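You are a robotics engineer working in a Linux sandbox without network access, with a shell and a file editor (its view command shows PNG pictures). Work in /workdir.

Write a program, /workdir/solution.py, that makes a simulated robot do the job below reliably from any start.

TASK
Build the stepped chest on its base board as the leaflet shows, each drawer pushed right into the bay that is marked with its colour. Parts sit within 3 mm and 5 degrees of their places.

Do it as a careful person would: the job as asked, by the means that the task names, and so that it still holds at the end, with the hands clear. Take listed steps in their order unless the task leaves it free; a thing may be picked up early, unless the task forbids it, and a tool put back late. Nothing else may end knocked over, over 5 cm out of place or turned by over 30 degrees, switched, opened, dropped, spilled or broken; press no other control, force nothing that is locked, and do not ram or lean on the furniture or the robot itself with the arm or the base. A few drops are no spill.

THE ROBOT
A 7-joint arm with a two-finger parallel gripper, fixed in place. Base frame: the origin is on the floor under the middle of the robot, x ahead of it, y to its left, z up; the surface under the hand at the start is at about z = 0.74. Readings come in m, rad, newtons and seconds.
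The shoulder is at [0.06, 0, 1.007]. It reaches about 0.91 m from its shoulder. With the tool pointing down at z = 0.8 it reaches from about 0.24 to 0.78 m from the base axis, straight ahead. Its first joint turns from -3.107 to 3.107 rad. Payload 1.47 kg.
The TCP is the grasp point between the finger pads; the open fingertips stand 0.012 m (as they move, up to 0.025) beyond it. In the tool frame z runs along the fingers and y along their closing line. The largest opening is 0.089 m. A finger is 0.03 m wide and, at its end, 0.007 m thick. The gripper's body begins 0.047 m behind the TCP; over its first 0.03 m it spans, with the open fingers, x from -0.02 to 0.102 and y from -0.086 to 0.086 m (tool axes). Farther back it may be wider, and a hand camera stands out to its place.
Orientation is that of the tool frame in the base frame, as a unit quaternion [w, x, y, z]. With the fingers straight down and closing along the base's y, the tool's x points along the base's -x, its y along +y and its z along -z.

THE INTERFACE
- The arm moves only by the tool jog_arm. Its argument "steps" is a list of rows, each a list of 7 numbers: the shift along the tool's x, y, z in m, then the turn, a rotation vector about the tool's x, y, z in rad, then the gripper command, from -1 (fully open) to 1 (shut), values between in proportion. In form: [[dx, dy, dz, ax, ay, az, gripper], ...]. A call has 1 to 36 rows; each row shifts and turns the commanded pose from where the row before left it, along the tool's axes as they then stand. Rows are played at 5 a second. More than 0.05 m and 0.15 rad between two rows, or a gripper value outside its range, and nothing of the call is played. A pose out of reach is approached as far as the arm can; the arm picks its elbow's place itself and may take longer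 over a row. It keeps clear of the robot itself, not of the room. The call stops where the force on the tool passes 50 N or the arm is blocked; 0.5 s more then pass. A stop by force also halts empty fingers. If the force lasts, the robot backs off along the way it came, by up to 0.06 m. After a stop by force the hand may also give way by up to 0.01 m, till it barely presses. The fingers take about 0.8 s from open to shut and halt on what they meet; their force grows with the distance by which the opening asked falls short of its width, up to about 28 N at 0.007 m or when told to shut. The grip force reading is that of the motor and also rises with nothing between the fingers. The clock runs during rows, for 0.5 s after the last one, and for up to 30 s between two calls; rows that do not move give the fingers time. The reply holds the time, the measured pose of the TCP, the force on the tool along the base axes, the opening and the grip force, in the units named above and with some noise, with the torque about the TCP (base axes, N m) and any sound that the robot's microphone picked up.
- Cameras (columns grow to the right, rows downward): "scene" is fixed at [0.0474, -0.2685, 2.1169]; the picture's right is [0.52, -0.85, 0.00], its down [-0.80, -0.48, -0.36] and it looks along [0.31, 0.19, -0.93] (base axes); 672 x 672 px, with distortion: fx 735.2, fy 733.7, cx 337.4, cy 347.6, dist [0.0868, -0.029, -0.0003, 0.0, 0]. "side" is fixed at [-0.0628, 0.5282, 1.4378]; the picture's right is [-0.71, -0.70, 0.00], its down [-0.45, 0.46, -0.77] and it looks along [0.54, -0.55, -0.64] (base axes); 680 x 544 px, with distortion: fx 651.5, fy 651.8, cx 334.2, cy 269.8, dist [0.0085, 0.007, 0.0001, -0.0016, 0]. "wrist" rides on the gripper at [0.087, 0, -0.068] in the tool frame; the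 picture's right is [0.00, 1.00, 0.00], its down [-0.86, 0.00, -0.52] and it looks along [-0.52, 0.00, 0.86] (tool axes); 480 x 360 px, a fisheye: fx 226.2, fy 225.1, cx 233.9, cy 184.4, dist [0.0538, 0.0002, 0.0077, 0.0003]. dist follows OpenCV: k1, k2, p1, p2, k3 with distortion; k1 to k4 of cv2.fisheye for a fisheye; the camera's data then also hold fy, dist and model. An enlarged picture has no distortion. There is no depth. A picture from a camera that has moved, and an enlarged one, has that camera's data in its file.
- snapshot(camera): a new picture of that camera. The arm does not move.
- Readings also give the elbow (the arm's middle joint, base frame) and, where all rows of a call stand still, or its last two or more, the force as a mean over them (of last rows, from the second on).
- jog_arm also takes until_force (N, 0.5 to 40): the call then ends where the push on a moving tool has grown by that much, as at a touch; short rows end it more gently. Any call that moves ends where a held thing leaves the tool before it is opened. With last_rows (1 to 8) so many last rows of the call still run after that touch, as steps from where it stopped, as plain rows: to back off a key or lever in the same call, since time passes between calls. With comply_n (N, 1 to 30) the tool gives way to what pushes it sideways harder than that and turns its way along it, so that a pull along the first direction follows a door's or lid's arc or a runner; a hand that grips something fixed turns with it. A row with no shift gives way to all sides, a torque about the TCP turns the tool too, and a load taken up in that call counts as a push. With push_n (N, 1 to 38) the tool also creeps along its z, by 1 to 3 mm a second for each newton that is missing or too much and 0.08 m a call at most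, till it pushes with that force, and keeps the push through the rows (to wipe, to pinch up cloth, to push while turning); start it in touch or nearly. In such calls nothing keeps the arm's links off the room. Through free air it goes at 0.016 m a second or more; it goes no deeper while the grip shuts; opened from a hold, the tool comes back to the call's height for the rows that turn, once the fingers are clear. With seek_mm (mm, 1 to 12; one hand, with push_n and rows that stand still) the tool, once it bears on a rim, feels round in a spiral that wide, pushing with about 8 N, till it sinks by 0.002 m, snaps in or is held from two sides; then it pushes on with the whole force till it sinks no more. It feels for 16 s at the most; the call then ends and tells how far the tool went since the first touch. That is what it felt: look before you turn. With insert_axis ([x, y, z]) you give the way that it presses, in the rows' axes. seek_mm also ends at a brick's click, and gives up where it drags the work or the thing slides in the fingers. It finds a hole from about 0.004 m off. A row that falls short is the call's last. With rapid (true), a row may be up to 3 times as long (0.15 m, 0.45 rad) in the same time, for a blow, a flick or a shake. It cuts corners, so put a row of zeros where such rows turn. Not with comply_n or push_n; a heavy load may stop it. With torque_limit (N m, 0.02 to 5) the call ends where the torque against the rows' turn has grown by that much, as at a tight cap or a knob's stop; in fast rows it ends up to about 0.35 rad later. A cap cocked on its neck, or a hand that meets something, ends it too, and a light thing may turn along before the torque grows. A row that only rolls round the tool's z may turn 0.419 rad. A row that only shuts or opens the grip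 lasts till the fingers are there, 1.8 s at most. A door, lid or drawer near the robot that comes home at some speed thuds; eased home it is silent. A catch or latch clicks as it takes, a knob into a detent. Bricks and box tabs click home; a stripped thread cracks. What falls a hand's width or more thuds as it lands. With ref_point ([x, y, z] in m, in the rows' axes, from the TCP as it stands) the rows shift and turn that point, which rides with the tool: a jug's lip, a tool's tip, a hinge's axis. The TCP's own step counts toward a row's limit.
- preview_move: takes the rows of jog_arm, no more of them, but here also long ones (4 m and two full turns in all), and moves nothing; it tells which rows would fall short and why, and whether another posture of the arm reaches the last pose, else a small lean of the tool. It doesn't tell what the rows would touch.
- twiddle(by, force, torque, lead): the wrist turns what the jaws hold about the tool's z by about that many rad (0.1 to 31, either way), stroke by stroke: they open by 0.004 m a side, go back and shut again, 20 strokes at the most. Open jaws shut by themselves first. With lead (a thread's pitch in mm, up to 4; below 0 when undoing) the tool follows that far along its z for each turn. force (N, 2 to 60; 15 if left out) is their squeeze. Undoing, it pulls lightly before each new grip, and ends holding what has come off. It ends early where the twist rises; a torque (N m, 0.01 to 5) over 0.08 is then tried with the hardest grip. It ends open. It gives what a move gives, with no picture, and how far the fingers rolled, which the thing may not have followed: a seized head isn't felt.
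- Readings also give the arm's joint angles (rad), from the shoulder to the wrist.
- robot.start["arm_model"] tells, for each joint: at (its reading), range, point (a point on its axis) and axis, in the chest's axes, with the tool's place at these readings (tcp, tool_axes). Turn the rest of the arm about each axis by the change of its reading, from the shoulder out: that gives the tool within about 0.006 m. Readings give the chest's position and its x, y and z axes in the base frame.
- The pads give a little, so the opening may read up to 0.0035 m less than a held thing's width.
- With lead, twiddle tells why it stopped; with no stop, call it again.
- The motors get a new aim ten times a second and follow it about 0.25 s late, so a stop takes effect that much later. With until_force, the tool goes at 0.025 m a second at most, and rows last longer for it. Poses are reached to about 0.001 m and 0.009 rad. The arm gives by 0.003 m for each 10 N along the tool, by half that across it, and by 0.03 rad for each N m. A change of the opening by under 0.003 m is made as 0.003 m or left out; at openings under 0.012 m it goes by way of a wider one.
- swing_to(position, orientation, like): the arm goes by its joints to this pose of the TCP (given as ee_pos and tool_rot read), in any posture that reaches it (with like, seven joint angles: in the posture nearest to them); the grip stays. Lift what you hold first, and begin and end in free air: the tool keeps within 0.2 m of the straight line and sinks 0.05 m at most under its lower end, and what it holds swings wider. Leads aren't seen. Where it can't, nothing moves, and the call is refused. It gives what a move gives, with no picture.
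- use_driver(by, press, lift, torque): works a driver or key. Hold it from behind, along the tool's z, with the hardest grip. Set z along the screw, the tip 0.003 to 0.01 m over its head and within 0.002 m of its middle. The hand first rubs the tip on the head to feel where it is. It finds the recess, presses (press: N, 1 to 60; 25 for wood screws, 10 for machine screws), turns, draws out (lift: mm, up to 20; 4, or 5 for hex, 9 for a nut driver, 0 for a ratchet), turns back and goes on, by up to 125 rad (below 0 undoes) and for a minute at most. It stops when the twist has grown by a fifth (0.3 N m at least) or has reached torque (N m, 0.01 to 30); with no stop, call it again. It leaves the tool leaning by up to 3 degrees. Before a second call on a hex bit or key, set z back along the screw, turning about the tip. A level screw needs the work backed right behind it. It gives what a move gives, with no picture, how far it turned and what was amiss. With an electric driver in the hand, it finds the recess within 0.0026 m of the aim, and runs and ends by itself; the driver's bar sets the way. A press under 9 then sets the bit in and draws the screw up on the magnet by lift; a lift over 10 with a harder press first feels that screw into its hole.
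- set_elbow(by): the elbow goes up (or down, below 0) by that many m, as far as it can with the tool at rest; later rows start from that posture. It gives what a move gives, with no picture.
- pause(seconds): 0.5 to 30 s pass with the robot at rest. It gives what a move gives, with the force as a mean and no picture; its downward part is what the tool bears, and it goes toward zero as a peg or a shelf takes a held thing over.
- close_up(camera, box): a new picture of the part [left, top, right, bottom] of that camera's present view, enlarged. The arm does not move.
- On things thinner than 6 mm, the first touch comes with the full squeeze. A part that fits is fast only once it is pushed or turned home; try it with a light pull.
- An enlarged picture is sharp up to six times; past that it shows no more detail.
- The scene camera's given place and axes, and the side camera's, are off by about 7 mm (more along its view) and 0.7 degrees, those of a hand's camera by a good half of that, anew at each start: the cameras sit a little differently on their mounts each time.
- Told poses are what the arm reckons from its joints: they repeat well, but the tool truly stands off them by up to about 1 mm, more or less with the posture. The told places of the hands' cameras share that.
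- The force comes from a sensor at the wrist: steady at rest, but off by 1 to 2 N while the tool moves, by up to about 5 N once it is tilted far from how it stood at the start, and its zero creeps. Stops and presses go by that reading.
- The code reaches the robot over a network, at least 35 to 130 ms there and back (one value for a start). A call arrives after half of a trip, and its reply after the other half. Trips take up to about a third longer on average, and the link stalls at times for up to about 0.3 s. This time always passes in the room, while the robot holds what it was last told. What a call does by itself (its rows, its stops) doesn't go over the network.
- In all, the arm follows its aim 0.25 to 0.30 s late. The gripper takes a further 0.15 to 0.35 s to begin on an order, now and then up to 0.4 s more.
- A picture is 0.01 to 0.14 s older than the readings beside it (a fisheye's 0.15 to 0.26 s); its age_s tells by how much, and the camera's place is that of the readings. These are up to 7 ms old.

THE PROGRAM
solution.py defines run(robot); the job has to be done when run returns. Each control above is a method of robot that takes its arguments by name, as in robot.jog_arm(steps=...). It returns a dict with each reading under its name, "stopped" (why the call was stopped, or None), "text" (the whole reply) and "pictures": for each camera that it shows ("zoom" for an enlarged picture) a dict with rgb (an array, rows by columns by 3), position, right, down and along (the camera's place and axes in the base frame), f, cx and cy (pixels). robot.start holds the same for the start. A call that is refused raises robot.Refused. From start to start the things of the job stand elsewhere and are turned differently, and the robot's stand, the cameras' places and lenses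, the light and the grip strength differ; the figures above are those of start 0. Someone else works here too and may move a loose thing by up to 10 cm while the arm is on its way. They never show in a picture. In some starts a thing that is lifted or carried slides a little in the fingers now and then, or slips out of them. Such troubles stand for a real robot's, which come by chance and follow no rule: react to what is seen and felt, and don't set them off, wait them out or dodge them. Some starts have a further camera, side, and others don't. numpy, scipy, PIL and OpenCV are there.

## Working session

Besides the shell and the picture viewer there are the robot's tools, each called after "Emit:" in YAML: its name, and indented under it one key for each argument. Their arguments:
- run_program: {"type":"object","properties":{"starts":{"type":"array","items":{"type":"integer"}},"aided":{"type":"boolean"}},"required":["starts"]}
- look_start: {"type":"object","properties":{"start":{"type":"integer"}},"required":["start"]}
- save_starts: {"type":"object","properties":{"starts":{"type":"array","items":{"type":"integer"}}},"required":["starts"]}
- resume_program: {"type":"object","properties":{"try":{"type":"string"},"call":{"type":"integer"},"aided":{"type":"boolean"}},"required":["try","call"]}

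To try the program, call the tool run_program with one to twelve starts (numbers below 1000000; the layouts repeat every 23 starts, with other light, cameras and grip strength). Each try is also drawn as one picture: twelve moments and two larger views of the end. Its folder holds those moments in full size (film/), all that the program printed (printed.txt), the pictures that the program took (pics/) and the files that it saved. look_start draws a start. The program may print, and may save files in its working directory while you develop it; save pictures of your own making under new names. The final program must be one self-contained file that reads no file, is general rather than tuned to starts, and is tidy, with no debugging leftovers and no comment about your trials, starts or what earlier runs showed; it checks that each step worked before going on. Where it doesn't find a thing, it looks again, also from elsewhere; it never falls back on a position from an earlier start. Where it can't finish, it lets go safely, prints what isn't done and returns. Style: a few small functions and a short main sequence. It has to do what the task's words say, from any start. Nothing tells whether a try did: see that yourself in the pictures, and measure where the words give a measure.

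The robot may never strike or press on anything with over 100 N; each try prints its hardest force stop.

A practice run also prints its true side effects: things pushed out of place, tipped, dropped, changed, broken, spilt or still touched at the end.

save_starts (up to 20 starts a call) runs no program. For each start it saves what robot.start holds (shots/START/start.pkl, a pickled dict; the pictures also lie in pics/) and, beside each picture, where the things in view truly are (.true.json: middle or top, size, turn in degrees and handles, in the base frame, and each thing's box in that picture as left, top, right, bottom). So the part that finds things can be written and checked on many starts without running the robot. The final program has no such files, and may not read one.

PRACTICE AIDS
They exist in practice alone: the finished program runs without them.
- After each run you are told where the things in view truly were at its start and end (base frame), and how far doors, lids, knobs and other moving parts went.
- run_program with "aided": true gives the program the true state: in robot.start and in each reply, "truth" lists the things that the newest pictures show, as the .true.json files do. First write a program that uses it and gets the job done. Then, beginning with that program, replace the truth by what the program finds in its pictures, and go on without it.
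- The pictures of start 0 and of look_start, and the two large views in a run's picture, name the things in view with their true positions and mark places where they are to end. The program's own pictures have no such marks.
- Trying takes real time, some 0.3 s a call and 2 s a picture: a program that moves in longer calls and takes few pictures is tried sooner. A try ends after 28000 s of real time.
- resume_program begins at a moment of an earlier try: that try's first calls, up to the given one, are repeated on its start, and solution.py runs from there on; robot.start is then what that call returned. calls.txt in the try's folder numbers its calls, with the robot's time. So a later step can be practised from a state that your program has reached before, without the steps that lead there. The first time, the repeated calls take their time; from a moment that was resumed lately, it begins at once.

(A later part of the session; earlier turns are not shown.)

```bash
cd /workdir; cat hunt.py bench.py
```

```text
from contextlib import suppress
from scipy.ndimage import distance_transform_edt
from vision import *


# ---------------------------------------------------------------- finding a part that lies anyhow

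def direction_map(view, segments, thickness):
    """A picture that holds each segment's direction along it."""
    directions = np.zeros(view.rgb.shape[:2] + (2,), np.float32)
    for a, b in np.clip(segments, -3000, 3000):
        cv2.line(directions, np.int32(a * 16), np.int32(b * 16), unit(b - a).tolist(), thickness, shift=4)
    return directions


def share_along(view, directions, segments):
    """How much of each segment runs along those of the map."""
    spots = np.rint(np.linspace(segments[:, 0], segments[:, 1], 7, axis=1)[:, 1:-1]).astype(int)
    shown = view.inside(spots)
    along = directions[spots[..., 1] * shown, spots[..., 0] * shown] * unit(segments[:, 1:] - segments[:, :1])
    return (abs(along.sum(-1)) > 0.995).mean(1)


def straight_edges(view, expected):
    """Base-frame rays through the ends of the picture's straight edges, other than the expected ones; a map of all."""
    detector = cv2.createLineSegmentDetector(quant=1.2)
    found = [detector.detect(np.uint8(view.smooth[..., channel] * 16))[0] for channel in (0, 1)]
    ends = np.concatenate([np.zeros((0, 1, 4))] + [lines for lines in found if lines is not None]).reshape(-1, 2, 2)
    ends = ends[np.linalg.norm(ends[:, 0] - ends[:, 1], axis=1) > 10]
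    new = ends[share_along(view, direction_map(view, view.pixels(expected), 3), ends) < 0.7]
    rays = np.dstack([(new - view.centre) / view.f, np.ones(new.shape[:2])]) @ view.camera[:3, :3].T
    return rays, direction_map(view, ends, 2)


def depth_in(points, solids):
    """How deep (mm) each point lies in the solids; below 0 outside them."""
    middles, axes, halves = boxes(solids)
    local = np.einsum("bij,...bj->...bi", axes, points[..., None, :] - middles)
    return (halves - abs(local)).min(-1).max(-1) / MM


def lines_in_space(views, floor, known, expected):
    """Straight edges that the pictures agree on and that do not lie on the known solids, the longest first."""
    edges, found = [(view, *straight_edges(view, expected)) for view in views], []
    for view, own, _ in edges:
        others = [entry for entry in edges if entry[0] is not view]
        normals = [unit(np.cross(rays[:, 0], rays[:, 1])) for _, rays, _ in others]
        offsets = [normal @ (other.camera - view.camera)[:3, 3] for normal, (other, _, _) in zip(normals, others)]
        depths = (np.concatenate(offsets) / (own @ np.concatenate(normals).T + 1e-12)).swapaxes(1, 2)
        heights = view.camera[2, 3] + own[:, None, :, 2] * depths - floor
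        segment, partner = np.nonzero(((heights > -4 * MM) & (heights < 200 * MM)).all(-1))
        lines = view.camera[:3, 3] + own[segment] * depths[segment, partner, :, None]
        scores = sum(share_along(other, directions, other.pixels(lines)) for other, _, directions in others)
        for k in np.unique(segment[scores > 0.6 * len(others)]):
            mine = np.nonzero(segment == k)[0]
            best = mine[scores[mine] > scores[mine].max() - 0.1]
            found.append(lines[best[np.argsort(lines[best, :, 2].sum(1))[len(best) // 2]]])
    lines = np.reshape(sorted(found, key=lambda line: -np.linalg.norm(line[1] - line[0])), (-1, 2, 3))
    inner = np.linspace(lines[:, 0], lines[:, 1], 5, axis=1)[:, 1:-1]
    kept, covered = [], depth_in(inner, known).min(1) > -2
    for k, (a, b) in enumerate(lines):
        if not covered[k]:
            kept.append(k)
            foot = a + np.clip((inner - a) @ (b - a) / ((b - a) @ (b - a)), 0, 1)[..., None] * (b - a)
            covered |= np.linalg.norm(inner - foot, axis=-1).max(1) < 2.5 * MM
    return lines[kept]


def corners_of(lines):
    """For each two lines that meet at right angles: a frame along them, and how far each runs both ways (m)."""
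    way = unit(lines[:, 1] - lines[:, 0])
    i, j = np.nonzero(abs(way @ way.T) < 0.15)
    z = unit(np.cross(way[i], way[j]))
    axes = np.stack([way[i], np.cross(z, way[i]), z], -1)
    first, second = (lines[i] - lines[i, :1]) @ axes, (lines[j] - lines[i, :1]) @ axes
    origin = second.mean(1) * [1, 0, 0.5]
    frames = np.tile(np.eye(4), (len(i), 1, 1))
    frames[:, :3, :3], frames[:, :3, 3] = axes, lines[i, 0] + (axes @ origin[..., None])[..., 0]
    runs = np.c_[first[..., 0] - origin[:, :1], second[..., 1]] * [-1, 1, -1, 1]
    meet = (runs.min(1) > -20 * MM) & (abs(origin[:, 2]) < 2.5 * MM)
    return frames[meet], runs[meet]


def frames_along(lines):
    """For each line a frame at its middle with x along it, and its length."""
    run = lines[:, 1] - lines[:, 0]
    x, y = unit(run), unit(np.cross(run, [0.36, 0.48, 0.8]))
    frames = np.tile(np.eye(4), (len(lines), 1, 1))
    frames[:, :3] = np.stack([x, y, np.cross(x, y), lines.mean(1)], -1)
    return frames, np.linalg.norm(run, axis=1)


def matching_poses(lines, edges):
    """Poses that lay a corner of the edges on a corner of the lines, or an edge on a line as long as itself."""
    both_ways = np.concatenate([edges, edges[:, ::-1]])
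    (seen, seen_runs), (own, runs) = corners_of(lines), corners_of(both_ways)
    i, j = np.nonzero((seen_runs[:, None] < runs + 5 * MM).all(-1))
    poses = [seen[i] @ np.linalg.inv(own[j])]
    (seen, seen_lengths), (own, lengths) = frames_along(lines), frames_along(both_ways)
    i, j = np.nonzero((abs(seen_lengths[:, None] - lengths) < 5 * MM) & (lengths > 25 * MM))
    return np.concatenate(poses + [seen[i] @ turn(roll) @ np.linalg.inv(own[j]) for roll in np.arange(0, 2 * np.pi, 0.2)])


def pose_guesses(lines, shape, count):
    """Distinct poses that lay the shape's edges on much of these lines, each with the length that it explains."""
    edges = shape.edges[np.linalg.norm(shape.edges[:, 1] - shape.edges[:, 0], axis=1) > 6 * MM]
    poses, size, low = matching_poses(lines, edges), np.ptp(shape.corners, axis=0), shape.corners.min(0) - 6 * MM
    free = np.ones(np.int32(size / MM + 13), bool)
    free[tuple(np.int32((np.linspace(edges[:, 0], edges[:, 1], 200) - low) / MM).reshape(-1, 3).T)] = False
    nearness = np.maximum(0, 1 - distance_transform_edt(free) / 4)
    points, lengths = np.linspace(lines[:, 0], lines[:, 1], 5)[1:-1].reshape(-1, 3), frames_along(lines)[1]
    scores = np.zeros(len(poses) + 1)
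    for some in np.array_split(np.arange(len(poses)), len(poses) // 1000 + 1):
        cells = np.clip(np.int32(((points - poses[some, None, :3, 3]) @ poses[some, :3, :3] - low) / MM), 0, np.array(free.shape) - 1)
        scores[some] = lengths @ nearness[tuple(cells.T)].reshape(3, len(lines), len(some)).min(0)
    axes, guesses = poses[:, :3, :3], []
    outlines = np.c_[poses[:, :3] @ [*shape.middle, 1], (axes * size @ axes.swapaxes(1, 2)).reshape(-1, 9) / 2]
    while len(guesses) < count and scores.max() > 0:
        k = scores.argmax()
        guesses.append((scores[k], poses[k]))
        scores[:-1][abs(outlines - outlines[k]).max(1) < 6 * MM] = 0
    return guesses


def best_fit(views, shape, guesses, known, reaches):
    """Of the weighted guesses the one that the pictures bear out best, fitted, and its support.
    It counts against a pose that it floats or sinks into something."""
    best, obstacles = (0, None, 0), boxes(known)
    for weight, T in guesses:
        T, support = refine(views, shape, T, (4, 4, 4, 80, 80, 80), reaches, known, shape.middle)
        floating, sunk = gap(boxes([(T, shape.blocks)]), obstacles), -gap(boxes([(T, shape.core)]), obstacles)
        support -= max(0, floating - 3) / 25 + max(0, sunk - 0.5) / 12
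        DEBUG.append((weight, support, (floating, sunk), T))  # DEBUG
        if weight * support > best[0]:
            best = weight * support, T, support
    return best[1:]
DEBUG=[]  # DEBUG


def look_around(arm, eye, point, extent):
    """Pictures of the space within extent (mm) of a point, from above and from four sides."""
    slants = [(turn(aside, ahead) @ hand(0, -0.3), 0.3) for aside, ahead in ((0, 0.1), (0.45, 0.1), (0, 0.5), (-0.45, 0.1))]
    views = []
    for attitude, angle in slants + [(hand(np.pi), 0.5)]:
        T = eye.viewpoint(point, 0.38, turn(z=np.arctan2(point[1], point[0])) @ attitude, angle)
        with suppress(Trouble):
            arm.travel(pose([*arm.overhead(T)[:2, 3], 1.07], T[:3, :3]))
            views.append(eye.look(point + box_corners(np.outer(extent, (-1, 1))) * MM, 0))
    return views
from collections import namedtuple
from itertools import chain, islice, product
from scipy.optimize import linear_sum_assignment
from hunt import *


# ---------------------------------------------------------------- the bench

Part = namedtuple("Part", "name shape place fit")
Thing = namedtuple("Thing", "name shape pose")
SURE, LIKELY = 0.78, 0.6
DRAWER_NAMES = ("left bay drawer", "middle bay drawer", "right bay drawer")
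RAILS = ((TOP_RAILS, {"wide top board": WIDE_TOP, "narrow top board": NARROW_TOP}), (SHELF_RAILS, {"shelf board": SHELF}))
RACKS = ((UPRIGHT_RACK, (-75, -25, 25, 75), UPRIGHTS),
         (PANEL_RACK, (-105, -35, 35, 105), {**PANELS, "crest strip": CREST}))


def rests_on(holder, thing):
    """Whether the thing's middle is over that rack or those rails."""
    return (abs(apply(inv(holder.pose) @ thing.pose, thing.shape.middle)[:2]) < holder.shape.size[:2] * MM).all()


class Bench:
    """What is known of the bench: the fixtures, the chest so far, the loose parts and the part in the hand."""

    def __init__(self, arm, plan):
        self.arm, self.eye = arm, Eye(arm)
        self.wanted, self.fixtures, self.built, self.stock = list(plan), [], [], []
        self.homes, self.spots, self.marks, self.failed = [], [], [], []
        self.chest = self.floor = self.last_seen = self.load = None

    def solids(self, but=None):
        return [(thing.pose, thing.shape.blocks) for thing in self.fixtures + self.built + self.stock if thing is not but]

    def lacks(self, name):
        return [part.name for part in self.wanted].count(name) > [thing.name for thing in self.stock].count(name)

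    def lacking(self):
        return {part.name: part.shape for part in self.wanted if self.lacks(part.name)}

    def forget(self, thing):
        self.stock = [other for other in self.stock if other is not thing]

    def vacant(self, shape, T):
        """Whether the middle of the shape lies outside the base board and the loose parts that are known."""
        for _, other, P in [Thing("base board", BASE, self.chest)] + self.stock:
            offset = apply(inv(P) @ T, shape.middle) - other.middle
            if (abs(offset) < np.ptp(other.corners, axis=0) / 2 + 10 * MM)[:2].all():
                return False
        return True

    def candidates(self, views, shape, count):
        found = search(views, shape, self.floor, self.chest[:2, 3], np.array([0.37, 0.62]), count, 2 * MM)
        return ((score, T) for score, T in found if self.vacant(shape, T))

    def drawer_name(self, views, T):
        """The name of the bay whose mark has the colour of this drawer's front, or None."""
        faces = np.array([[(-18, 3, 37), (18, 3, 37)], [(-18, 3, 0), (18, 3, 0)], [(-18, 0, 30), (18, 0, 30)],
                          [(-23.2, 3, 5), (-23.2, 3, 32)], [(23.2, 3, 5), (23.2, 3, 32)]])
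        uppermost = faces[(faces.mean(1) @ T[2, :3]).argmax()]
        differences = np.linalg.norm(self.marks - colour_along(views, T, *uppermost), axis=1)
        return DRAWER_NAMES[differences.argmin()] if differences.min() < 4 else None

    def stock_drawers(self, views):
        fits = [refine(views, DRAWER, T @ flip, FLAT, (4, 3, 2, 1.2, 1.2)) for _, T in self.candidates(views, DRAWER, 20)
                for flip in (np.eye(4), shift(y=83.5) @ turn(z=np.pi))]
        for T, support in sorted(fits, key=lambda fit: -fit[1]):
            name = self.drawer_name(views, T)
            if support > 0.45 and self.lacks(name) and self.vacant(DRAWER, T):
                self.stock.append(Thing(name, DRAWER, T))
                self.spots.append(apply(T, [0, 32 * MM, 0]))

    def stock_rails(self, views, rails, shapes):
        """Finds the boards of these kinds, and from the outer ones the rails that they lie on."""
        for name, shape in shapes.items():
            for score, T in self.candidates(views, shape, 12):
                T, support = refine(views, shape, T, FLAT, (4, 3, 2, 1.2, 1.2))
                if score > 0.6 and support > 0.6 and self.lacks(name):
                    self.stock.append(Thing(name, shape, T))
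        if not any(map(self.lacks, shapes)):
            first, *others = [thing.pose for thing in self.stock if thing.name in shapes]
            along = [0] + [(inv(first) @ T)[0, 3] / MM for T in others]
            self.fixtures.append(Thing("holder", rails, first @ shift((min(along) + max(along)) / 2, 0, -20.3)))

    def stock_rack(self, views, rack, slots, shapes):
        """Finds a rack, looks at it from two sides and tells which part stands in which slot."""
        space = box_corners([(slots[0] - 30, slots[-1] + 30), (-45, 45), (10, 140)]) * MM
        for _, T in self.candidates(views, rack, 3):
            T, close = refine(views, rack, T, FLAT, (4, 3, 2, 1.2, 1.2))[0], []
            for side in (-0.5, 0.5):
                stands = [self.eye.viewpoint(apply(T, [0, 0, 0.06]), distance, hand(heading(T) + np.pi / 2 + share * side, lean), 0.2)
                          for share, distance, lean in ((1, 0.3, -0.7), (1, 0.34, -0.9), (0.5, 0.38, -1), (-0.3, 0.38, -1))]
                self.arm.travel(next(filter(self.arm.reaches, stands), stands[0]))
                close.append(self.eye.look(apply(T, space), 0))
            T, _ = refine(close, rack, T, FLAT, (6, 4, 3, 2, 1.2, 1))
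            fits = [[refine(close, shape, T @ shift(x, 0, shape.rest), (1.5, 1.5, 0.5, 10, 10, 10), (3, 2, 1.2, 1, 1),
                            [(T, rack.blocks)]) for x in slots] for shape in shapes.values()]
            _, choice = linear_sum_assignment([[-support for _, support in row] for row in fits])
            found = [row[slot] for row, slot in zip(fits, choice)]
            print("  rack", *[f"{support:.2f}" for _, support in found], end="")  # DEBUG
            if np.mean([support for _, support in found]) > 0.55:
                self.fixtures.append(Thing("holder", rack, T))
                self.stock += [Thing(name, shape, P) for (name, shape), (P, _) in zip(shapes.items(), found)]
                return

    def chart(self, views):
        """Notes the fixtures, the colours of the bays' marks and the bare places on the mat."""
        leaflet = search(views, LEAFLET, self.floor, apply(self.chest, [0.17, 0.25, 0]), np.array([0.16, 0.4]), grain=4 * MM)[0][1]
        self.fixtures = [Thing("table", TABLE, self.chest @ shift(z=-BASE_HEIGHT)), Thing("base board", BASE, self.chest),
                         Thing("underlay", UNDERLAY, self.chest), Thing("leaflet", LEAFLET, leaflet @ turn(x=-0.45))]
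        self.marks = np.array([colour_along(views, self.chest, (x0 + 3, -56, 0), (x1 - 3, -56, 0)) for x0, x1, _, _ in MARKS])
        self.spots = free_spots(views, self.chest)

    def take_stock(self):
        """Measures the base board and surveys the bench; again from other places while parts are lacking."""
        self.chest = calibrate(self.arm, self.eye)
        self.floor, self.last_seen = self.chest[2, 3] - BASE_HEIGHT * MM, self.chest[:3, 3]
        for offset in (0, 0.07, -0.07):
            views = survey(self.arm, self.eye, self.chest, offset)
            if not self.fixtures:
                self.chart(views)
            self.stock_drawers(views)
            for rails, shapes in RAILS:
                if any(map(self.lacks, shapes)):
                    self.stock_rails(views, rails, shapes)
            for rack, slots, shapes in RACKS:
                if all(map(self.lacks, shapes)):
                    with suppress(Trouble):
                        self.stock_rack(views, rack, slots, shapes)
            print("  lacks", list(self.lacking()), "spots", len(self.spots))  # DEBUG
            if not self.lacking():
                break
        self.homes = [thing for thing in self.stock if thing.shape is not DRAWER]

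    def examine(self, name, shape, T, least=LIKELY):
        """Looks from all sides at what seems to be such a part at T, and adds it to the stock if it is one."""
        views = look_around(self.arm, self.eye, apply(T, shape.middle), np.ptp(apply(T, shape.corners), axis=0) / MM / 2 + 10)
        thin = np.eye(3)[np.ptp(shape.corners, axis=0).argmin()]
        guesses = [(1, P) for P in shape.turned(T, (X, Y, Z)) + [T @ shift(*thin * 2.5), T @ shift(*thin * -2.5)]]
        DEBUG.clear()  # DEBUG
        T, support = best_fit(views, shape, guesses, self.solids(), (3, 2, 1.2, 0.8, 0.8))
        print("exam", *[f"{entry[1]:.2f}" for entry in DEBUG], *[] if T is None else [apply(inv(self.chest) @ T, shape.middle).round(3) * 1e3, T[2, :3].round(2).tolist()], end=" ")  # DEBUG
        if support > least and shape is DRAWER:
            seen = self.drawer_name(views, T)
            name, support = seen or name, support - 0.2 * (seen is None)
        if support > least and self.lacks(name):
            self.stock.insert(0, Thing(name, shape, T))

    def follow(self, holder):
        """Looks for a rack or rails that have been moved, and moves what is known to be on them along."""
        _, shape, old = holder
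        riders = [thing for thing in self.stock if rests_on(holder, thing)]
        outlines = [apply(inv(old) @ thing.pose, thing.shape.corners)[:, :2] / MM for thing in riders]
        plan = shape.plan + [(*np.c_[corners.min(0), corners.max(0)].flat, 1) for corners in outlines]
        laden = Shape([], [(-170, 170, -60, 60, 0, 1)], plan, shape.plan_z)
        views, best = look_around(self.arm, self.eye, old[:3, 3], (240, 240, 25)), (0.6, None)
        for _, T in search(views, laden, self.floor, old[:2, 3], 0.3, 4):
            move = max(shape.alike(T), key=lambda P: np.trace(inv(old) @ P)) @ inv(old)
            blockers = [(move @ thing.pose, thing.shape.blocks) for thing in riders]
            T, support = refine(views, shape, move @ old, FLAT, (6, 4, 3, 2, 1.2, 1), blockers)
            print(f"follow {support:.2f}", (T - old)[:2, 3] * 1e3, end=" ")  # DEBUG
            if support > best[0] and np.linalg.norm((T - old)[:2, 3]) < 0.14:
                best = support, T @ inv(old)
        if best[1] is not None:
            for things in (self.stock, self.homes, self.fixtures):
                things[:] = [thing._replace(pose=best[1] @ thing.pose) if thing is holder or things is not self.fixtures
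                             and rests_on(holder, thing) else thing for thing in things]

    def is_gone(self, views, thing):
        return refine(views, thing.shape, thing.pose, (1, 1, 0.5, 5, 5, 8), (2, 1.5, 1.2), self.solids(thing))[1] < 0.55

    def hunt(self, point, least):
        """Looks round a point: notes what has gone from there and looks for all the parts that are lacking."""
        views = look_around(self.arm, self.eye, np.array([*point[:2], self.floor + 0.02]), (140, 140, 25))
        if len(views) < 3:
            return
        column = boxes([(pose(point), np.array([[[-0.1, 0.1], [-0.1, 0.1], [-1, 1]]]))])

        def near(things):
            return [thing for thing in things if gap(boxes([(thing.pose, thing.shape.blocks)]), column) < 0]
        for holder in near(self.fixtures):
            if holder.name == "holder" and self.is_gone(views, holder):
                self.follow(holder)
        for thing in near(self.stock):
            if self.is_gone(views, thing):
                print("gone", thing.name, end=" ")  # DEBUG
                self.forget(thing)
        expected = np.concatenate([apply(T, shape.edges) for _, shape, T in self.fixtures + self.built + self.stock])
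        lines = lines_in_space(views, self.floor, self.solids(), expected)
        import devrun; devrun.EXTRA.append((self.lacking(), point, views, self.fixtures + self.built + self.stock))  # DEBUG
        for name, shape in self.lacking().items():
            guesses = [(length ** 0.3, T) for length, T in pose_guesses(lines, shape, 20)]
            T, support = best_fit(views, shape, guesses, self.solids(), (4, 2.5, 1.5, 1.2))
            print(f"hunt{len(devrun.EXTRA) - 1} {support:.2f}", end=" ")  # DEBUG
            if support > LIKELY:
                self.examine(name, shape, T, least)
        for name, shape, T in near(self.homes):
            if self.lacks(name) and gap(boxes([(T, shape.core)]), boxes(self.solids())) > 0:
                self.examine(name, shape, T, SURE)

    def find(self, name):
        """The loose parts of that name. Any part that is lacking is first looked for where the hand last was,
        then all over the bench, and then once more with less doubt."""
        grid = [apply(self.chest, [x, y, 0]) for x in (-0.4, -0.2, 0, 0.2, 0.4) for y in (-0.13, 0.05, 0.23)]
        points = [self.last_seen] + sorted(grid, key=lambda point: np.linalg.norm(point - self.last_seen))
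        for least, point in product((SURE, LIKELY), points):
            if self.lacking():
                self.hunt(point, least)
        if self.lacking():
            raise Lost(f"the {' and the '.join(self.lacking())} could not be found")
        return [thing for thing in self.stock if thing.name == name]
```

```bash
cd /workdir; cat handling.py
```

```text
from bench import *


# ---------------------------------------------------------------- gripping

Grasp = namedtuple("Grasp", "pose width")
PLAY = 12
NUDGES = ((0, 0), (0, 0), (0, 1), (0, -1), (1.4, 0), (-1.4, 0), (1.4, 1.2), (-1.4, -1.2), (1.4, -1.2), (-1.4, 1.2), (2.8, 0), (-2.8, 0))
LEVEL_FORCES = (1.6, 2.2)  # N; little more would tip the carcass
SLIDES = ((0.94, ([0], (0, 5), np.linspace(-0.15, 0.15, 5))),
          (0.87, (range(-12, 13, 6), (-4, 2, 8), np.linspace(-0.15, 0.15, 4))),
          (0.7, ((-6, 0, 6), (0, 6), np.linspace(-0.55, 0.55, 12))))


def pinch(at, depth, width, camera_side, lean=0.0):
    """A grasp from above whose fingers cross the point at (mm) and end depth beyond it."""
    return Grasp(shift(*at) @ hand(camera_side, lean) @ shift(z=depth - tip_length(width)), width)


def corner_pinch(at, width, camera_side, lean):
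    """A grasp that has the fingertips' corners away from the camera at that point (mm)."""
    return Grasp(shift(*at) @ hand(camera_side, lean) @ shift(15, 0, -tip_length(width)), width)


def rising(T):
    """The steepest way up in the plane of the pads, with the tool at T."""
    return unit([0, 0, 1] - T[2, 1] * T[:3, 1])


def can_grasp(bench, T, grasp, but=None):
    """Whether the hand has room and reach to come down to this grasp on a part at T."""
    P, blocks, obstacles = T @ grasp.pose, hand_blocks(grasp.width, PLAY), boxes(bench.solids(but))
    if P[2, 2] > -0.35 or abs(P[2, 1]) > 0.8 or gap(boxes([(P, blocks)]), obstacles) < 0:
        return False
    if any((abs(step_between(P, Q)) < np.repeat([8 * MM, 0.1], 3)).all() for Q in bench.failed):
        return False
    above = shift(*rising(P) * 50) @ P
    high = bench.arm.overhead(above)
    path = [shift(*rising(P) * 25) @ P, *sweep(above, high, [above[:3, 3], high[:3, 3]])]
    return gap(boxes([(Q, blocks) for Q in path]), obstacles) > 0 and bench.arm.reaches(P, above)


def deepest(tip, blocks, obstacles):
    """How far (mm) the hand can go on along its fingers from the pose tip."""
    depth = 0
    for step in (1.5, 11, 5.5, 2.8, 1.4, 0.7, 0.35):
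        if gap(boxes([(tip @ shift(z=depth + step), blocks)]), obstacles) > 0.3:
            depth += step
        elif not depth:
            break
    return depth


def grasps_on(shape, T, solids):
    """Grasps across the shape's handles that the hand has room for with the part at T, the firmest first."""
    obstacles, weight, found = boxes(solids + [(T, shape.blocks)]), np.ptp(shape.blocks[0], axis=1).prod() / MM ** 3, []
    for block, axis in shape.handles:
        bounds, size = shape.blocks[block], np.ptp(shape.blocks[block], axis=1) / MM
        width, blocks = size[axis], hand_blocks(size[axis], PLAY)
        if width > FULL_OPENING - 6 or abs(T[2, axis]) > 0.75:
            continue
        face = box_corners([np.linspace(*bounds[k], 50) if k != axis else bounds[k].mean() for k in range(3)])
        down = unit(T[2, axis] * np.eye(3)[axis] - T[2, :3])
        for closing, lean in product((np.eye(3)[axis], -np.eye(3)[axis]), np.arange(-1.2, 1.21, 0.2)):
            frame = pose(bounds.mean(1), np.c_[np.cross(closing, down), closing, down]) @ turn(y=lean)
            points, middle = apply(inv(frame), face)[:, ::2] / MM, apply(inv(frame), shape.middle)[::2] / MM
            for across in np.linspace(points[:, 0].min() - 10, points[:, 0].max() + 10, 15):
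                under = points[abs(points[:, 0] - across) < 14.5]
                tip = frame @ shift(across, 0, under[:, 1].min() - tip_length(width))
                most = deepest(T @ tip, blocks, obstacles)
                for depth in {most, min(most, 10)}:
                    patch = under[under[:, 1] < under[:, 1].min() + depth]
                    if len(patch) / len(face) * size.prod() / width > 8:
                        spread = np.linalg.norm(patch - patch.mean(0), axis=1).mean()
                        firmness = spread / (1 + weight * np.linalg.norm(patch.mean(0) - middle) / 4e6)
                        found.append((min(firmness, 5) * (1 - 0.15 * abs(lean)), Grasp(tip @ shift(z=depth), width)))
    return [grasp for _, grasp in sorted(found, key=lambda entry: -entry[0])]


def grip(bench, thing, T, grasp, lift):
    """Looks closely at the thing, which lies at T, grips it and lifts it; fingertips that end near the mat feel for it."""
    arm = bench.arm
    up, upright = rising(T @ grasp.pose), abs(T[2, :3]) > 0.7
    bench.failed.append(T @ grasp.pose)
    arm.set_opening(grasp.width + PLAY, wait=False)
    arm.travel(shift(*up * 50) @ T @ grasp.pose)
    view = bench.eye.look(apply(T, thing.shape.corners), 10)
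    spread = np.r_[np.where(upright, 0.5, 3), np.where(upright, 20, 1)]
    T, support = max((refine([view], thing.shape, shift(*(T @ grasp.pose)[:3, 1] * aside) @ T, spread, blockers=bench.solids(thing))
                      for aside in (0, 2.5, -2.5)), key=lambda fit: fit[1])
    print(f"{thing.name[:9]} {support:.2f}", end=" ")  # DEBUG
    if support < 0.42:
        raise Trouble("it is not where it was")
    bench.forget(thing)
    arm.go(shift(*up * 30) @ T @ grasp.pose, rest=0)
    arm.move(T @ grasp.pose, speed=10, until_force=8)
    if np.linalg.norm((arm.pose - T @ grasp.pose)[:3, 3]) > 3 * MM:
        raise Trouble("the fingers met something")
    if gap(boxes([(arm.pose, finger_blocks(grasp.width))]), boxes(bench.solids()[:1])) < 2:
        arm.set_opening(grasp.width + 5)
        arm.press((0, 0, -3), 1, 2)
    arm.set_opening(grasp.width - 8)
    if abs(arm.opening - grasp.width) > 0.8: print(f"w{arm.opening - grasp.width:.1f}", end=" ")  # DEBUG
    if abs(arm.opening - grasp.width) > 2.5:
        raise Trouble("the fingers did not close on it")
    bench.failed.pop()
    arm.holding = arm.opening
    bench.load = thing._replace(pose=step_pose(step_between(arm.pose, T @ grasp.pose) * (1, 0, 1, 0, 1, 0)) @ inv(grasp.pose))
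    arm.go(shift(*up * lift) @ arm.aim, speed=10, rest=0, until_force=15)


def let_go(arm, away):
    arm.set_opening(arm.opening + 8)
    arm.glide(away, speed=10, rest=2)


# ---------------------------------------------------------------- carrying and putting in

def routes(bench, T):
    """Tool paths that take the held part clear of everything to the tool pose T, low and short ones first."""
    arm, (_, shape, held) = bench.arm, bench.load
    obstacles, blocks, middle = boxes(bench.solids()), hand_blocks(arm.opening), pose(apply(held, shape.middle))
    A, B = arm.aim @ middle, T @ middle
    start, end, options, blocked = A[:3, 3], B[:3, 3], [], set()
    vias = [(start + end) / 2] + [apply(bench.chest, np.array([x, y, 0]) * MM)
                                  for x in range(-300, 301, 50) for y in range(-130, 171, 50)]
    for via, rise, hop, long_way in product(vias, np.arange(0, 0.22, 0.02), (0, 0.03, 0.07), (False, True)):
        low = start[2] + rise
        high = max(low, end[2]) + hop
        risk = sum(np.linalg.norm((via - point)[:2]) * (1 + 8 * (height - bench.floor)) for point, height in ((start, low), (end, high)))
        corners = [(*start[:2], low), (*via[:2], low), (*via[:2], high), (*end[:2], high)]
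        options.append((risk + 4 * (high - start[2]) + 0.4 * long_way, corners, long_way))
    for _, corners, long_way in sorted(options, key=lambda option: option[0]):
        path = []
        for P in sweep(A, B, corners, long_way):
            path.append(P @ inv(middle))
            cell = tuple(np.rint(P[:3] * [4, 4, 4, 70]).flat)
            if cell in blocked or gap(boxes([(path[-1], blocks), (path[-1] @ held, shape.blocks)]), obstacles) < 11:
                blocked.add(cell)
                break
        else:
            yield long_way, path + [T]


def carry(bench, T):
    tries = {False: 0, True: 0}
    import time; t = time.process_time()  # DEBUG
    for long_way, path in routes(bench, T):
        tries[long_way] += 1
        if tries[long_way] <= 4 and bench.arm.can_follow(path):
            print(f"c{len(path)}h{(path[0] - bench.arm.aim)[2, 3] * 1e3:.0f}" + "long" * long_way + f"t{time.process_time() - t:.0f}" * (time.process_time() - t > 2), end=" ")  # DEBUG
            return bench.arm.go(*path, rest=2)
        if min(tries.values()) >= 4:
            break
    print("carry high", end=" ")  # DEBUG
    bench.arm.travel(T)


def measure_held(bench, trust):
    """Looks how the part lies in the hand, since it may have slid between the pads; returns its pose in the tool frame."""
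    _, shape, held = bench.load
    view = bench.eye.look(apply(bench.arm.pose @ held, shape.corners), 14)
    pivot = np.clip(apply(inv(held), [0, 0, 15 * MM]), shape.corners.min(0), shape.corners.max(0))
    closing, pads = abs(held[1, :3]) > 0.7, pose(apply(held, pivot))

    def fitted(T, play, reaches=(1.5, 1, 0.7, 0.5, 0.5)):
        spread = np.r_[np.where(closing, 0.5, play), np.where(closing, 10 * play, 4 + 4 * play)]
        return refine([view], shape, T, spread, reaches, bench.solids(), pivot)
    T, support = fitted(view.tool @ held, 0.6)
    print(f"held {support:.2f}", end=" ")  # DEBUG
    for enough, slides in SLIDES:
        if support < enough:
            starts = [view.tool @ pads @ shift(x, 0, z) @ turn(y=tilt) @ inv(pads) @ held for x, z, tilt in product(*slides)]
            rough = sorted((fitted(P, 4, (4, 3, 2, 1.2)) for P in starts), key=lambda fit: -fit[1])
            slid = max((fitted(P, 2) for P, _ in rough[:4]), key=lambda fit: fit[1])
            if slid[1] > support + trust:
                T, support = slid
                print(f"SLID {support:.2f}", step_between(view.tool @ held, T) * 1e3, end=" ")  # DEBUG
    return inv(view.tool) @ T


def measure_guides(bench, guides, point):
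    """How far the things that guide the held part stand off their places, at that base-frame point."""
    view = bench.eye.look(point + box_corners([(-42, 42)] * 2 + [(-12, 12)]) * MM, 0)
    offsets, weights = [np.zeros(3)], [0.1]
    for guide in guides:
        blockers = [(view.tool @ bench.load.pose, bench.load.shape.blocks)] + bench.solids(guide)
        T, support = refine([view], guide.shape, guide.pose, (0.7, 0.7, 0.5, 3, 3, 6), (2, 1.2, 0.7, 0.5, 0.5), blockers)
        offsets.append(apply(T @ inv(guide.pose), point) - point)
        weights.append(support)
    return pose(np.average(offsets, axis=0, weights=weights))


def line_up(bench, stand, mouth, lead, way):
    """Brings the held part from the stand to the mouth, and looks there whether it has slid meanwhile; if it seems so,
    it is measured anew at the stand, against a plainer background. Returns its pose in the hand."""
    arm = bench.arm
    for last in (False, False, True):
        held = bench.load.pose
        arm.go(shift(*way * 8) @ mouth @ inv(held), rest=0)
        arm.settle(mouth @ inv(held), apply(held, lead), way)
        if last or np.linalg.norm(apply(measure_held(bench, 0.06), lead) - apply(held, lead)) < 0.8 * MM:
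            return held
        print("again", end=" ")  # DEBUG
        arm.go(shift(*way * 8) @ arm.aim, stand @ inv(held), speed=15, rest=2)
        bench.load = bench.load._replace(pose=measure_held(bench, 0.03))


def insert(bench, place, guides, axis, lead, entry, stop, aside=(0, 0, 0)):
    """Moves the held part in against the axis until it is stop (mm) short of its place.
    Its point lead meets the guides entry (mm) short of the place; it is first measured that far aside from there."""
    arm, axis = bench.arm, np.array(axis)
    way, lead, tail = place[:3, :3] @ axis, np.array(lead) * MM, (lead + axis * (entry - stop)) * MM
    mouth, stand = apply(place @ shift(*axis * entry), lead), place @ shift(*axis * (entry + 14) + aside)
    gentle, firm = (5, 10) if abs(way[2]) > 0.5 else LEVEL_FORCES
    carry(bench, stand @ inv(bench.load.pose))
    for attempt, nudge in enumerate(NUDGES):
        held, closing = measure_held(bench, 0.03 if attempt == 1 else 0.06), arm.pose[:3, 1]
        bench.load = bench.load._replace(pose=held)
        goal = shift(*np.dot(nudge, [np.cross(way, closing), closing])) @ measure_guides(bench, guides, mouth) @ place
        room = gap(boxes([(goal @ shift(*axis * stop) @ inv(held), hand_blocks(arm.opening))]), boxes(bench.solids()))
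        if room < -1: print(f"room {room:.1f}", end=" ")  # DEBUG
        if guides and room < -4:
            raise Trouble("it lies wrongly in the hand")
        held = line_up(bench, stand, goal @ shift(*axis * (entry + 2)), lead, way)

        def to_go(point, short):
            return (apply(goal, point) - apply(arm.pose @ held, point)) / MM + way * short
        if not arm.press(way * (to_go(lead, max(entry - 5, stop)) @ way), 1.5, gentle):
            for _ in range(3):
                if not arm.press(to_go(tail, stop), 4, firm):
                    break
        left = -to_go(lead, stop) @ way
        if left > 2 or arm.reply["stopped"]: print(f"left {left:.1f}", *[np.round(arm.reply["force"])] * bool(arm.reply["stopped"]), end=" ")  # DEBUG
        if left < np.clip(entry / 2 + 1, 4.8, 10) or not guides:
            return
        arm.glide(way * (to_go(lead, entry + 8) @ way), speed=5)
        arm.go(stand @ inv(held), speed=15, rest=2)
    raise Trouble("it did not go in")


# ---------------------------------------------------------------- putting a part right

def is_free(bench, thing, T, margin):
    return gap(boxes([(T, thing.shape.blocks)]), boxes(bench.solids(thing)[1:])) > margin


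def on_the_mat(bench, thing, attitudes):
    """Poses with these attitudes on free places of the mat, the nearest places first."""
    near = sorted(bench.spots, key=lambda spot: np.linalg.norm(spot - bench.arm.pose[:3, 3])
                  + 3 * max(0, 0.45 - np.linalg.norm(spot[:2])))
    for spot, R in product(near, attitudes):
        lowest = apply(R, thing.shape.corners)[:, 2].min()
        T = pose(spot - [*apply(R, thing.shape.middle)[:2], lowest], R[:3, :3])
        if is_free(bench, thing, T, 15):
            yield T


def stands(bench, thing):
    """Free places where such a part can wait the right way up: a slot of its rack, its rails, or for a drawer the mat."""
    shape = thing.shape
    if shape is DRAWER:
        return on_the_mat(bench, thing, [turn(z=heading(bench.chest))])
    homes = [home.pose for home in bench.homes if home.shape is shape or {home.name, thing.name} <= set(UPRIGHTS)]
    return (T for home in homes if is_free(bench, thing, home, -1)
            for T in shape.turned(home, (X, Y, Z) if shape.twins and shape is not CREST else (Z,)))


def across_the_rack(bench, thing, R):
    """Poses in which a flat part lies across the panels' rack, so that the fingers can reach below it."""
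    for _, rack, P in bench.fixtures:
        for x, yaw in product((-105, -70, -35, 0, 35, 70, 105), (-np.pi / 2, np.pi / 2)) if rack is PANEL_RACK else ():
            T = P @ shift(x, 0, rack.plan_z + thing.shape.size[Y]) @ turn(z=yaw) @ R @ pose(-thing.shape.middle)
            if is_free(bench, thing, shift(z=10) @ T, 8):
                yield T


def layovers(bench, thing, ends):
    """Lists of poses from which one more grasp brings the thing to one of the ends."""
    shape = thing.shape
    for axis in (X, Y) if shape is DRAWER else [np.ptp(shape.blocks[0], axis=1).argmin()]:
        for down in [np.eye(3)[axis]] + [-np.eye(3)[axis]] * (shape is not DRAWER or axis == X):
            R = pose(rotation=Rotation.align_vectors([0, 0, -1], down)[0].as_matrix())
            sites = [(0, on_the_mat(bench, thing, [turn(z=yaw) @ R for yaw in np.arange(0, 6.2, np.pi / 6)]))]
            sites += [(25, across_the_rack(bench, thing, R))] * (shape is CREST or shape in PANELS.values())
            for height, places in sites:
                lying = pose([0, 0, bench.floor + height * MM - apply(R, shape.corners)[:, 2].min()]) @ R
                onward = list(islice((grasp for grasp in grasps_on(shape, lying, bench.solids()[:1])
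                                      if any(can_grasp(bench, T, grasp, thing) for T in ends)), 4))
                if onward:
                    yield list(islice((T for T in places if any(can_grasp(bench, T, grasp, thing) for grasp in onward)), 12))


def set_down(bench, T):
    """Puts the held part down at T, in a rack's slot, on the rails or on the mat, and looks how it lies."""
    name, shape, _ = bench.load
    up, corners, sunk, guides, aside = T[2, :3], apply(T, shape.corners), 0, [], np.zeros(3)
    lowest = shape.middle / MM - up * np.ptp(corners[:, 2]) / MM / 2
    for rack in bench.fixtures:
        if rack.shape in (UPRIGHT_RACK, PANEL_RACK) and abs(up[Z]) > 0.9 and rests_on(rack, Thing(name, shape, T)):
            sunk, (x, y) = rack.shape.plan_z - (corners[:, 2].min() - bench.floor) / MM, shape.blocks[0, :2, 1] / MM + 0.5
            guides = [Thing("slot", Shape(ring(-x, x, -y, y, lowest[2] + sunk * up[2]), [(0,) * 6]), T)]
            aside[Y] = -30 * np.sign(T[:2, Y] @ T[:2, 3]) * (rack.shape is PANEL_RACK)
    insert(bench, T, guides, up, lowest, sunk, -1.5, aside)
    let_go(bench.arm, rising(bench.arm.pose) * 50)
    bench.last_seen = corners.mean(0)
    bench.examine(name, shape, T)


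def plan_drag(bench, thing):
    """A pose for the shut fingertips on top of the thing, and the level move (mm) that gives it the most room."""
    _, shape, T = thing
    blocks, options = hand_blocks(0), []
    obstacles, itself = boxes(bench.solids(thing)[1:]), boxes([(T, shape.blocks)])
    for yaw, length in product(np.arange(0, 6.2, np.pi / 8), (30, 60, 90, 120)):
        move = turn(z=yaw)[:3, 0] * length
        gaps = [gap(boxes([(shift(*move * share) @ T, shape.blocks)]), obstacles, 40) for share in np.linspace(0, 1, 7)]
        middle = apply(shift(*move) @ T, shape.middle)
        astray = min(np.linalg.norm((middle - spot)[:2]) for spot in bench.spots) / MM
        if min(gaps) > min(gaps[0], 0) - 1.5:
            options.append((gaps[-1] - astray / 3 - length / 10, move))
    for _, move in sorted(options, key=lambda option: -option[0]):
        for ahead, side in product((0.2, 0.35, 0), np.arange(0, 6.2, np.pi / 6)):
            spot = apply(T, shape.middle) + unit(move) * ahead * np.ptp(apply(T, shape.corners) @ unit(move))
            tip = pose([*spot[:2], apply(T, shape.corners)[:, 2].max() + 2 * MM]) @ hand(side) @ shift(z=-tip_length(0))
            tip = tip @ shift(z=deepest(tip, blocks, itself))
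            path = [(shift(*move * share) @ tip, blocks) for share in np.linspace(0, 1, 7)]
            if can_grasp(bench, np.eye(4), Grasp(tip, 0), thing) and gap(boxes(path), obstacles) > 1:
                return tip, move
    raise Lost("it lies where the hand cannot get at it")


def drag(bench, thing):
    """Draws a part into the open under the fingertips."""
    arm, (tip, move) = bench.arm, plan_drag(bench, thing)
    print("\n  drag", move.round(), end=" ")  # DEBUG
    bench.forget(thing)
    bench.failed.append(tip)
    arm.set_opening(0, wait=False)
    arm.travel(shift(z=25) @ tip)
    arm.move(shift(z=-8) @ tip, speed=3, until_force=3)
    arm.move(shift(*move) @ arm.aim, speed=6, push_n=4)
    bench.last_seen = arm.pose[:3, 3]
    arm.glide((0, 0, 30), speed=10)
    arm.set_opening(FULL_OPENING, wait=False)


def plan_restage(bench, thing, grasps):
    """A grasp and a place that bring the thing to where one of the grasps can take it, or one step nearer to that."""
    ends = list(islice((T for T in stands(bench, thing)
                        if any(can_grasp(bench, P, grasp, thing) for grasp in grasps for P in thing.shape.alike(T))), 8))
    handles = grasps_on(thing.shape, thing.pose, bench.solids(thing))
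    for places in chain([ends], layovers(bench, thing, ends)):
        for handle in handles:
            fitting = (T for T in places if can_grasp(bench, T, handle, thing))
            for T in islice(fitting, 1):
                if can_grasp(bench, thing.pose, handle, thing):
                    return handle, T
    return None, None


def take(bench, part, place, grasps, lift):
    """Grips such a part with the first of the grasps that the hand has room for, after putting it right if need be."""
    for _ in range(5):
        things = bench.find(part.name)
        for thing in things:
            for T, grasp in product(sorted(part.shape.alike(thing.pose), key=lambda T: -np.trace(inv(T) @ place)), grasps):
                if T[2, 2] > 0.9 and can_grasp(bench, T, grasp, thing):
                    return grip(bench, thing, T, grasp, lift)
        handle, T = plan_restage(bench, things[0], grasps)
        if handle:
            print(f"\n  restage w{handle.width:.0f} lean {np.arccos(-(things[0].pose @ handle.pose)[2, 2]):.2f} {np.arccos(-(T @ handle.pose)[2, 2]):.2f} to", apply(inv(bench.chest) @ T, part.shape.middle).round(3) * 1e3, T[2, :3].round(), f"@{bench.arm.robot.n}", end=" ")  # DEBUG
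            grip(bench, things[0], things[0].pose, handle, 30)
            set_down(bench, T)
        else:
            drag(bench, things[0])
            raise Trouble("it had to be drawn into the open")
    raise Trouble("the hand cannot get at it")


def unload(bench, neatly):
    """Puts the held part back where such parts wait, or else on the mat: as it is held now, or with the hand straight."""
    arm, held = bench.arm, bench.load.pose
    attitudes = [[turn(z=yaw) @ pose(rotation=(T @ held)[:3, :3]) for yaw in (0, 1.5, -1.5)]
                 for T in (arm.pose, hand(heading(arm.pose, 1) + np.pi / 2))]
    bare = (shift(z=rise) @ T for rise, some in product((0, 6, 15), attitudes) for T in on_the_mat(bench, bench.load, some))
    for T in chain(stands(bench, bench.load) if neatly else [], bare):
        if can_grasp(bench, T, Grasp(inv(held), arm.opening)):
            return set_down(bench, T)
    raise Lost("there is no place to put it down")
```

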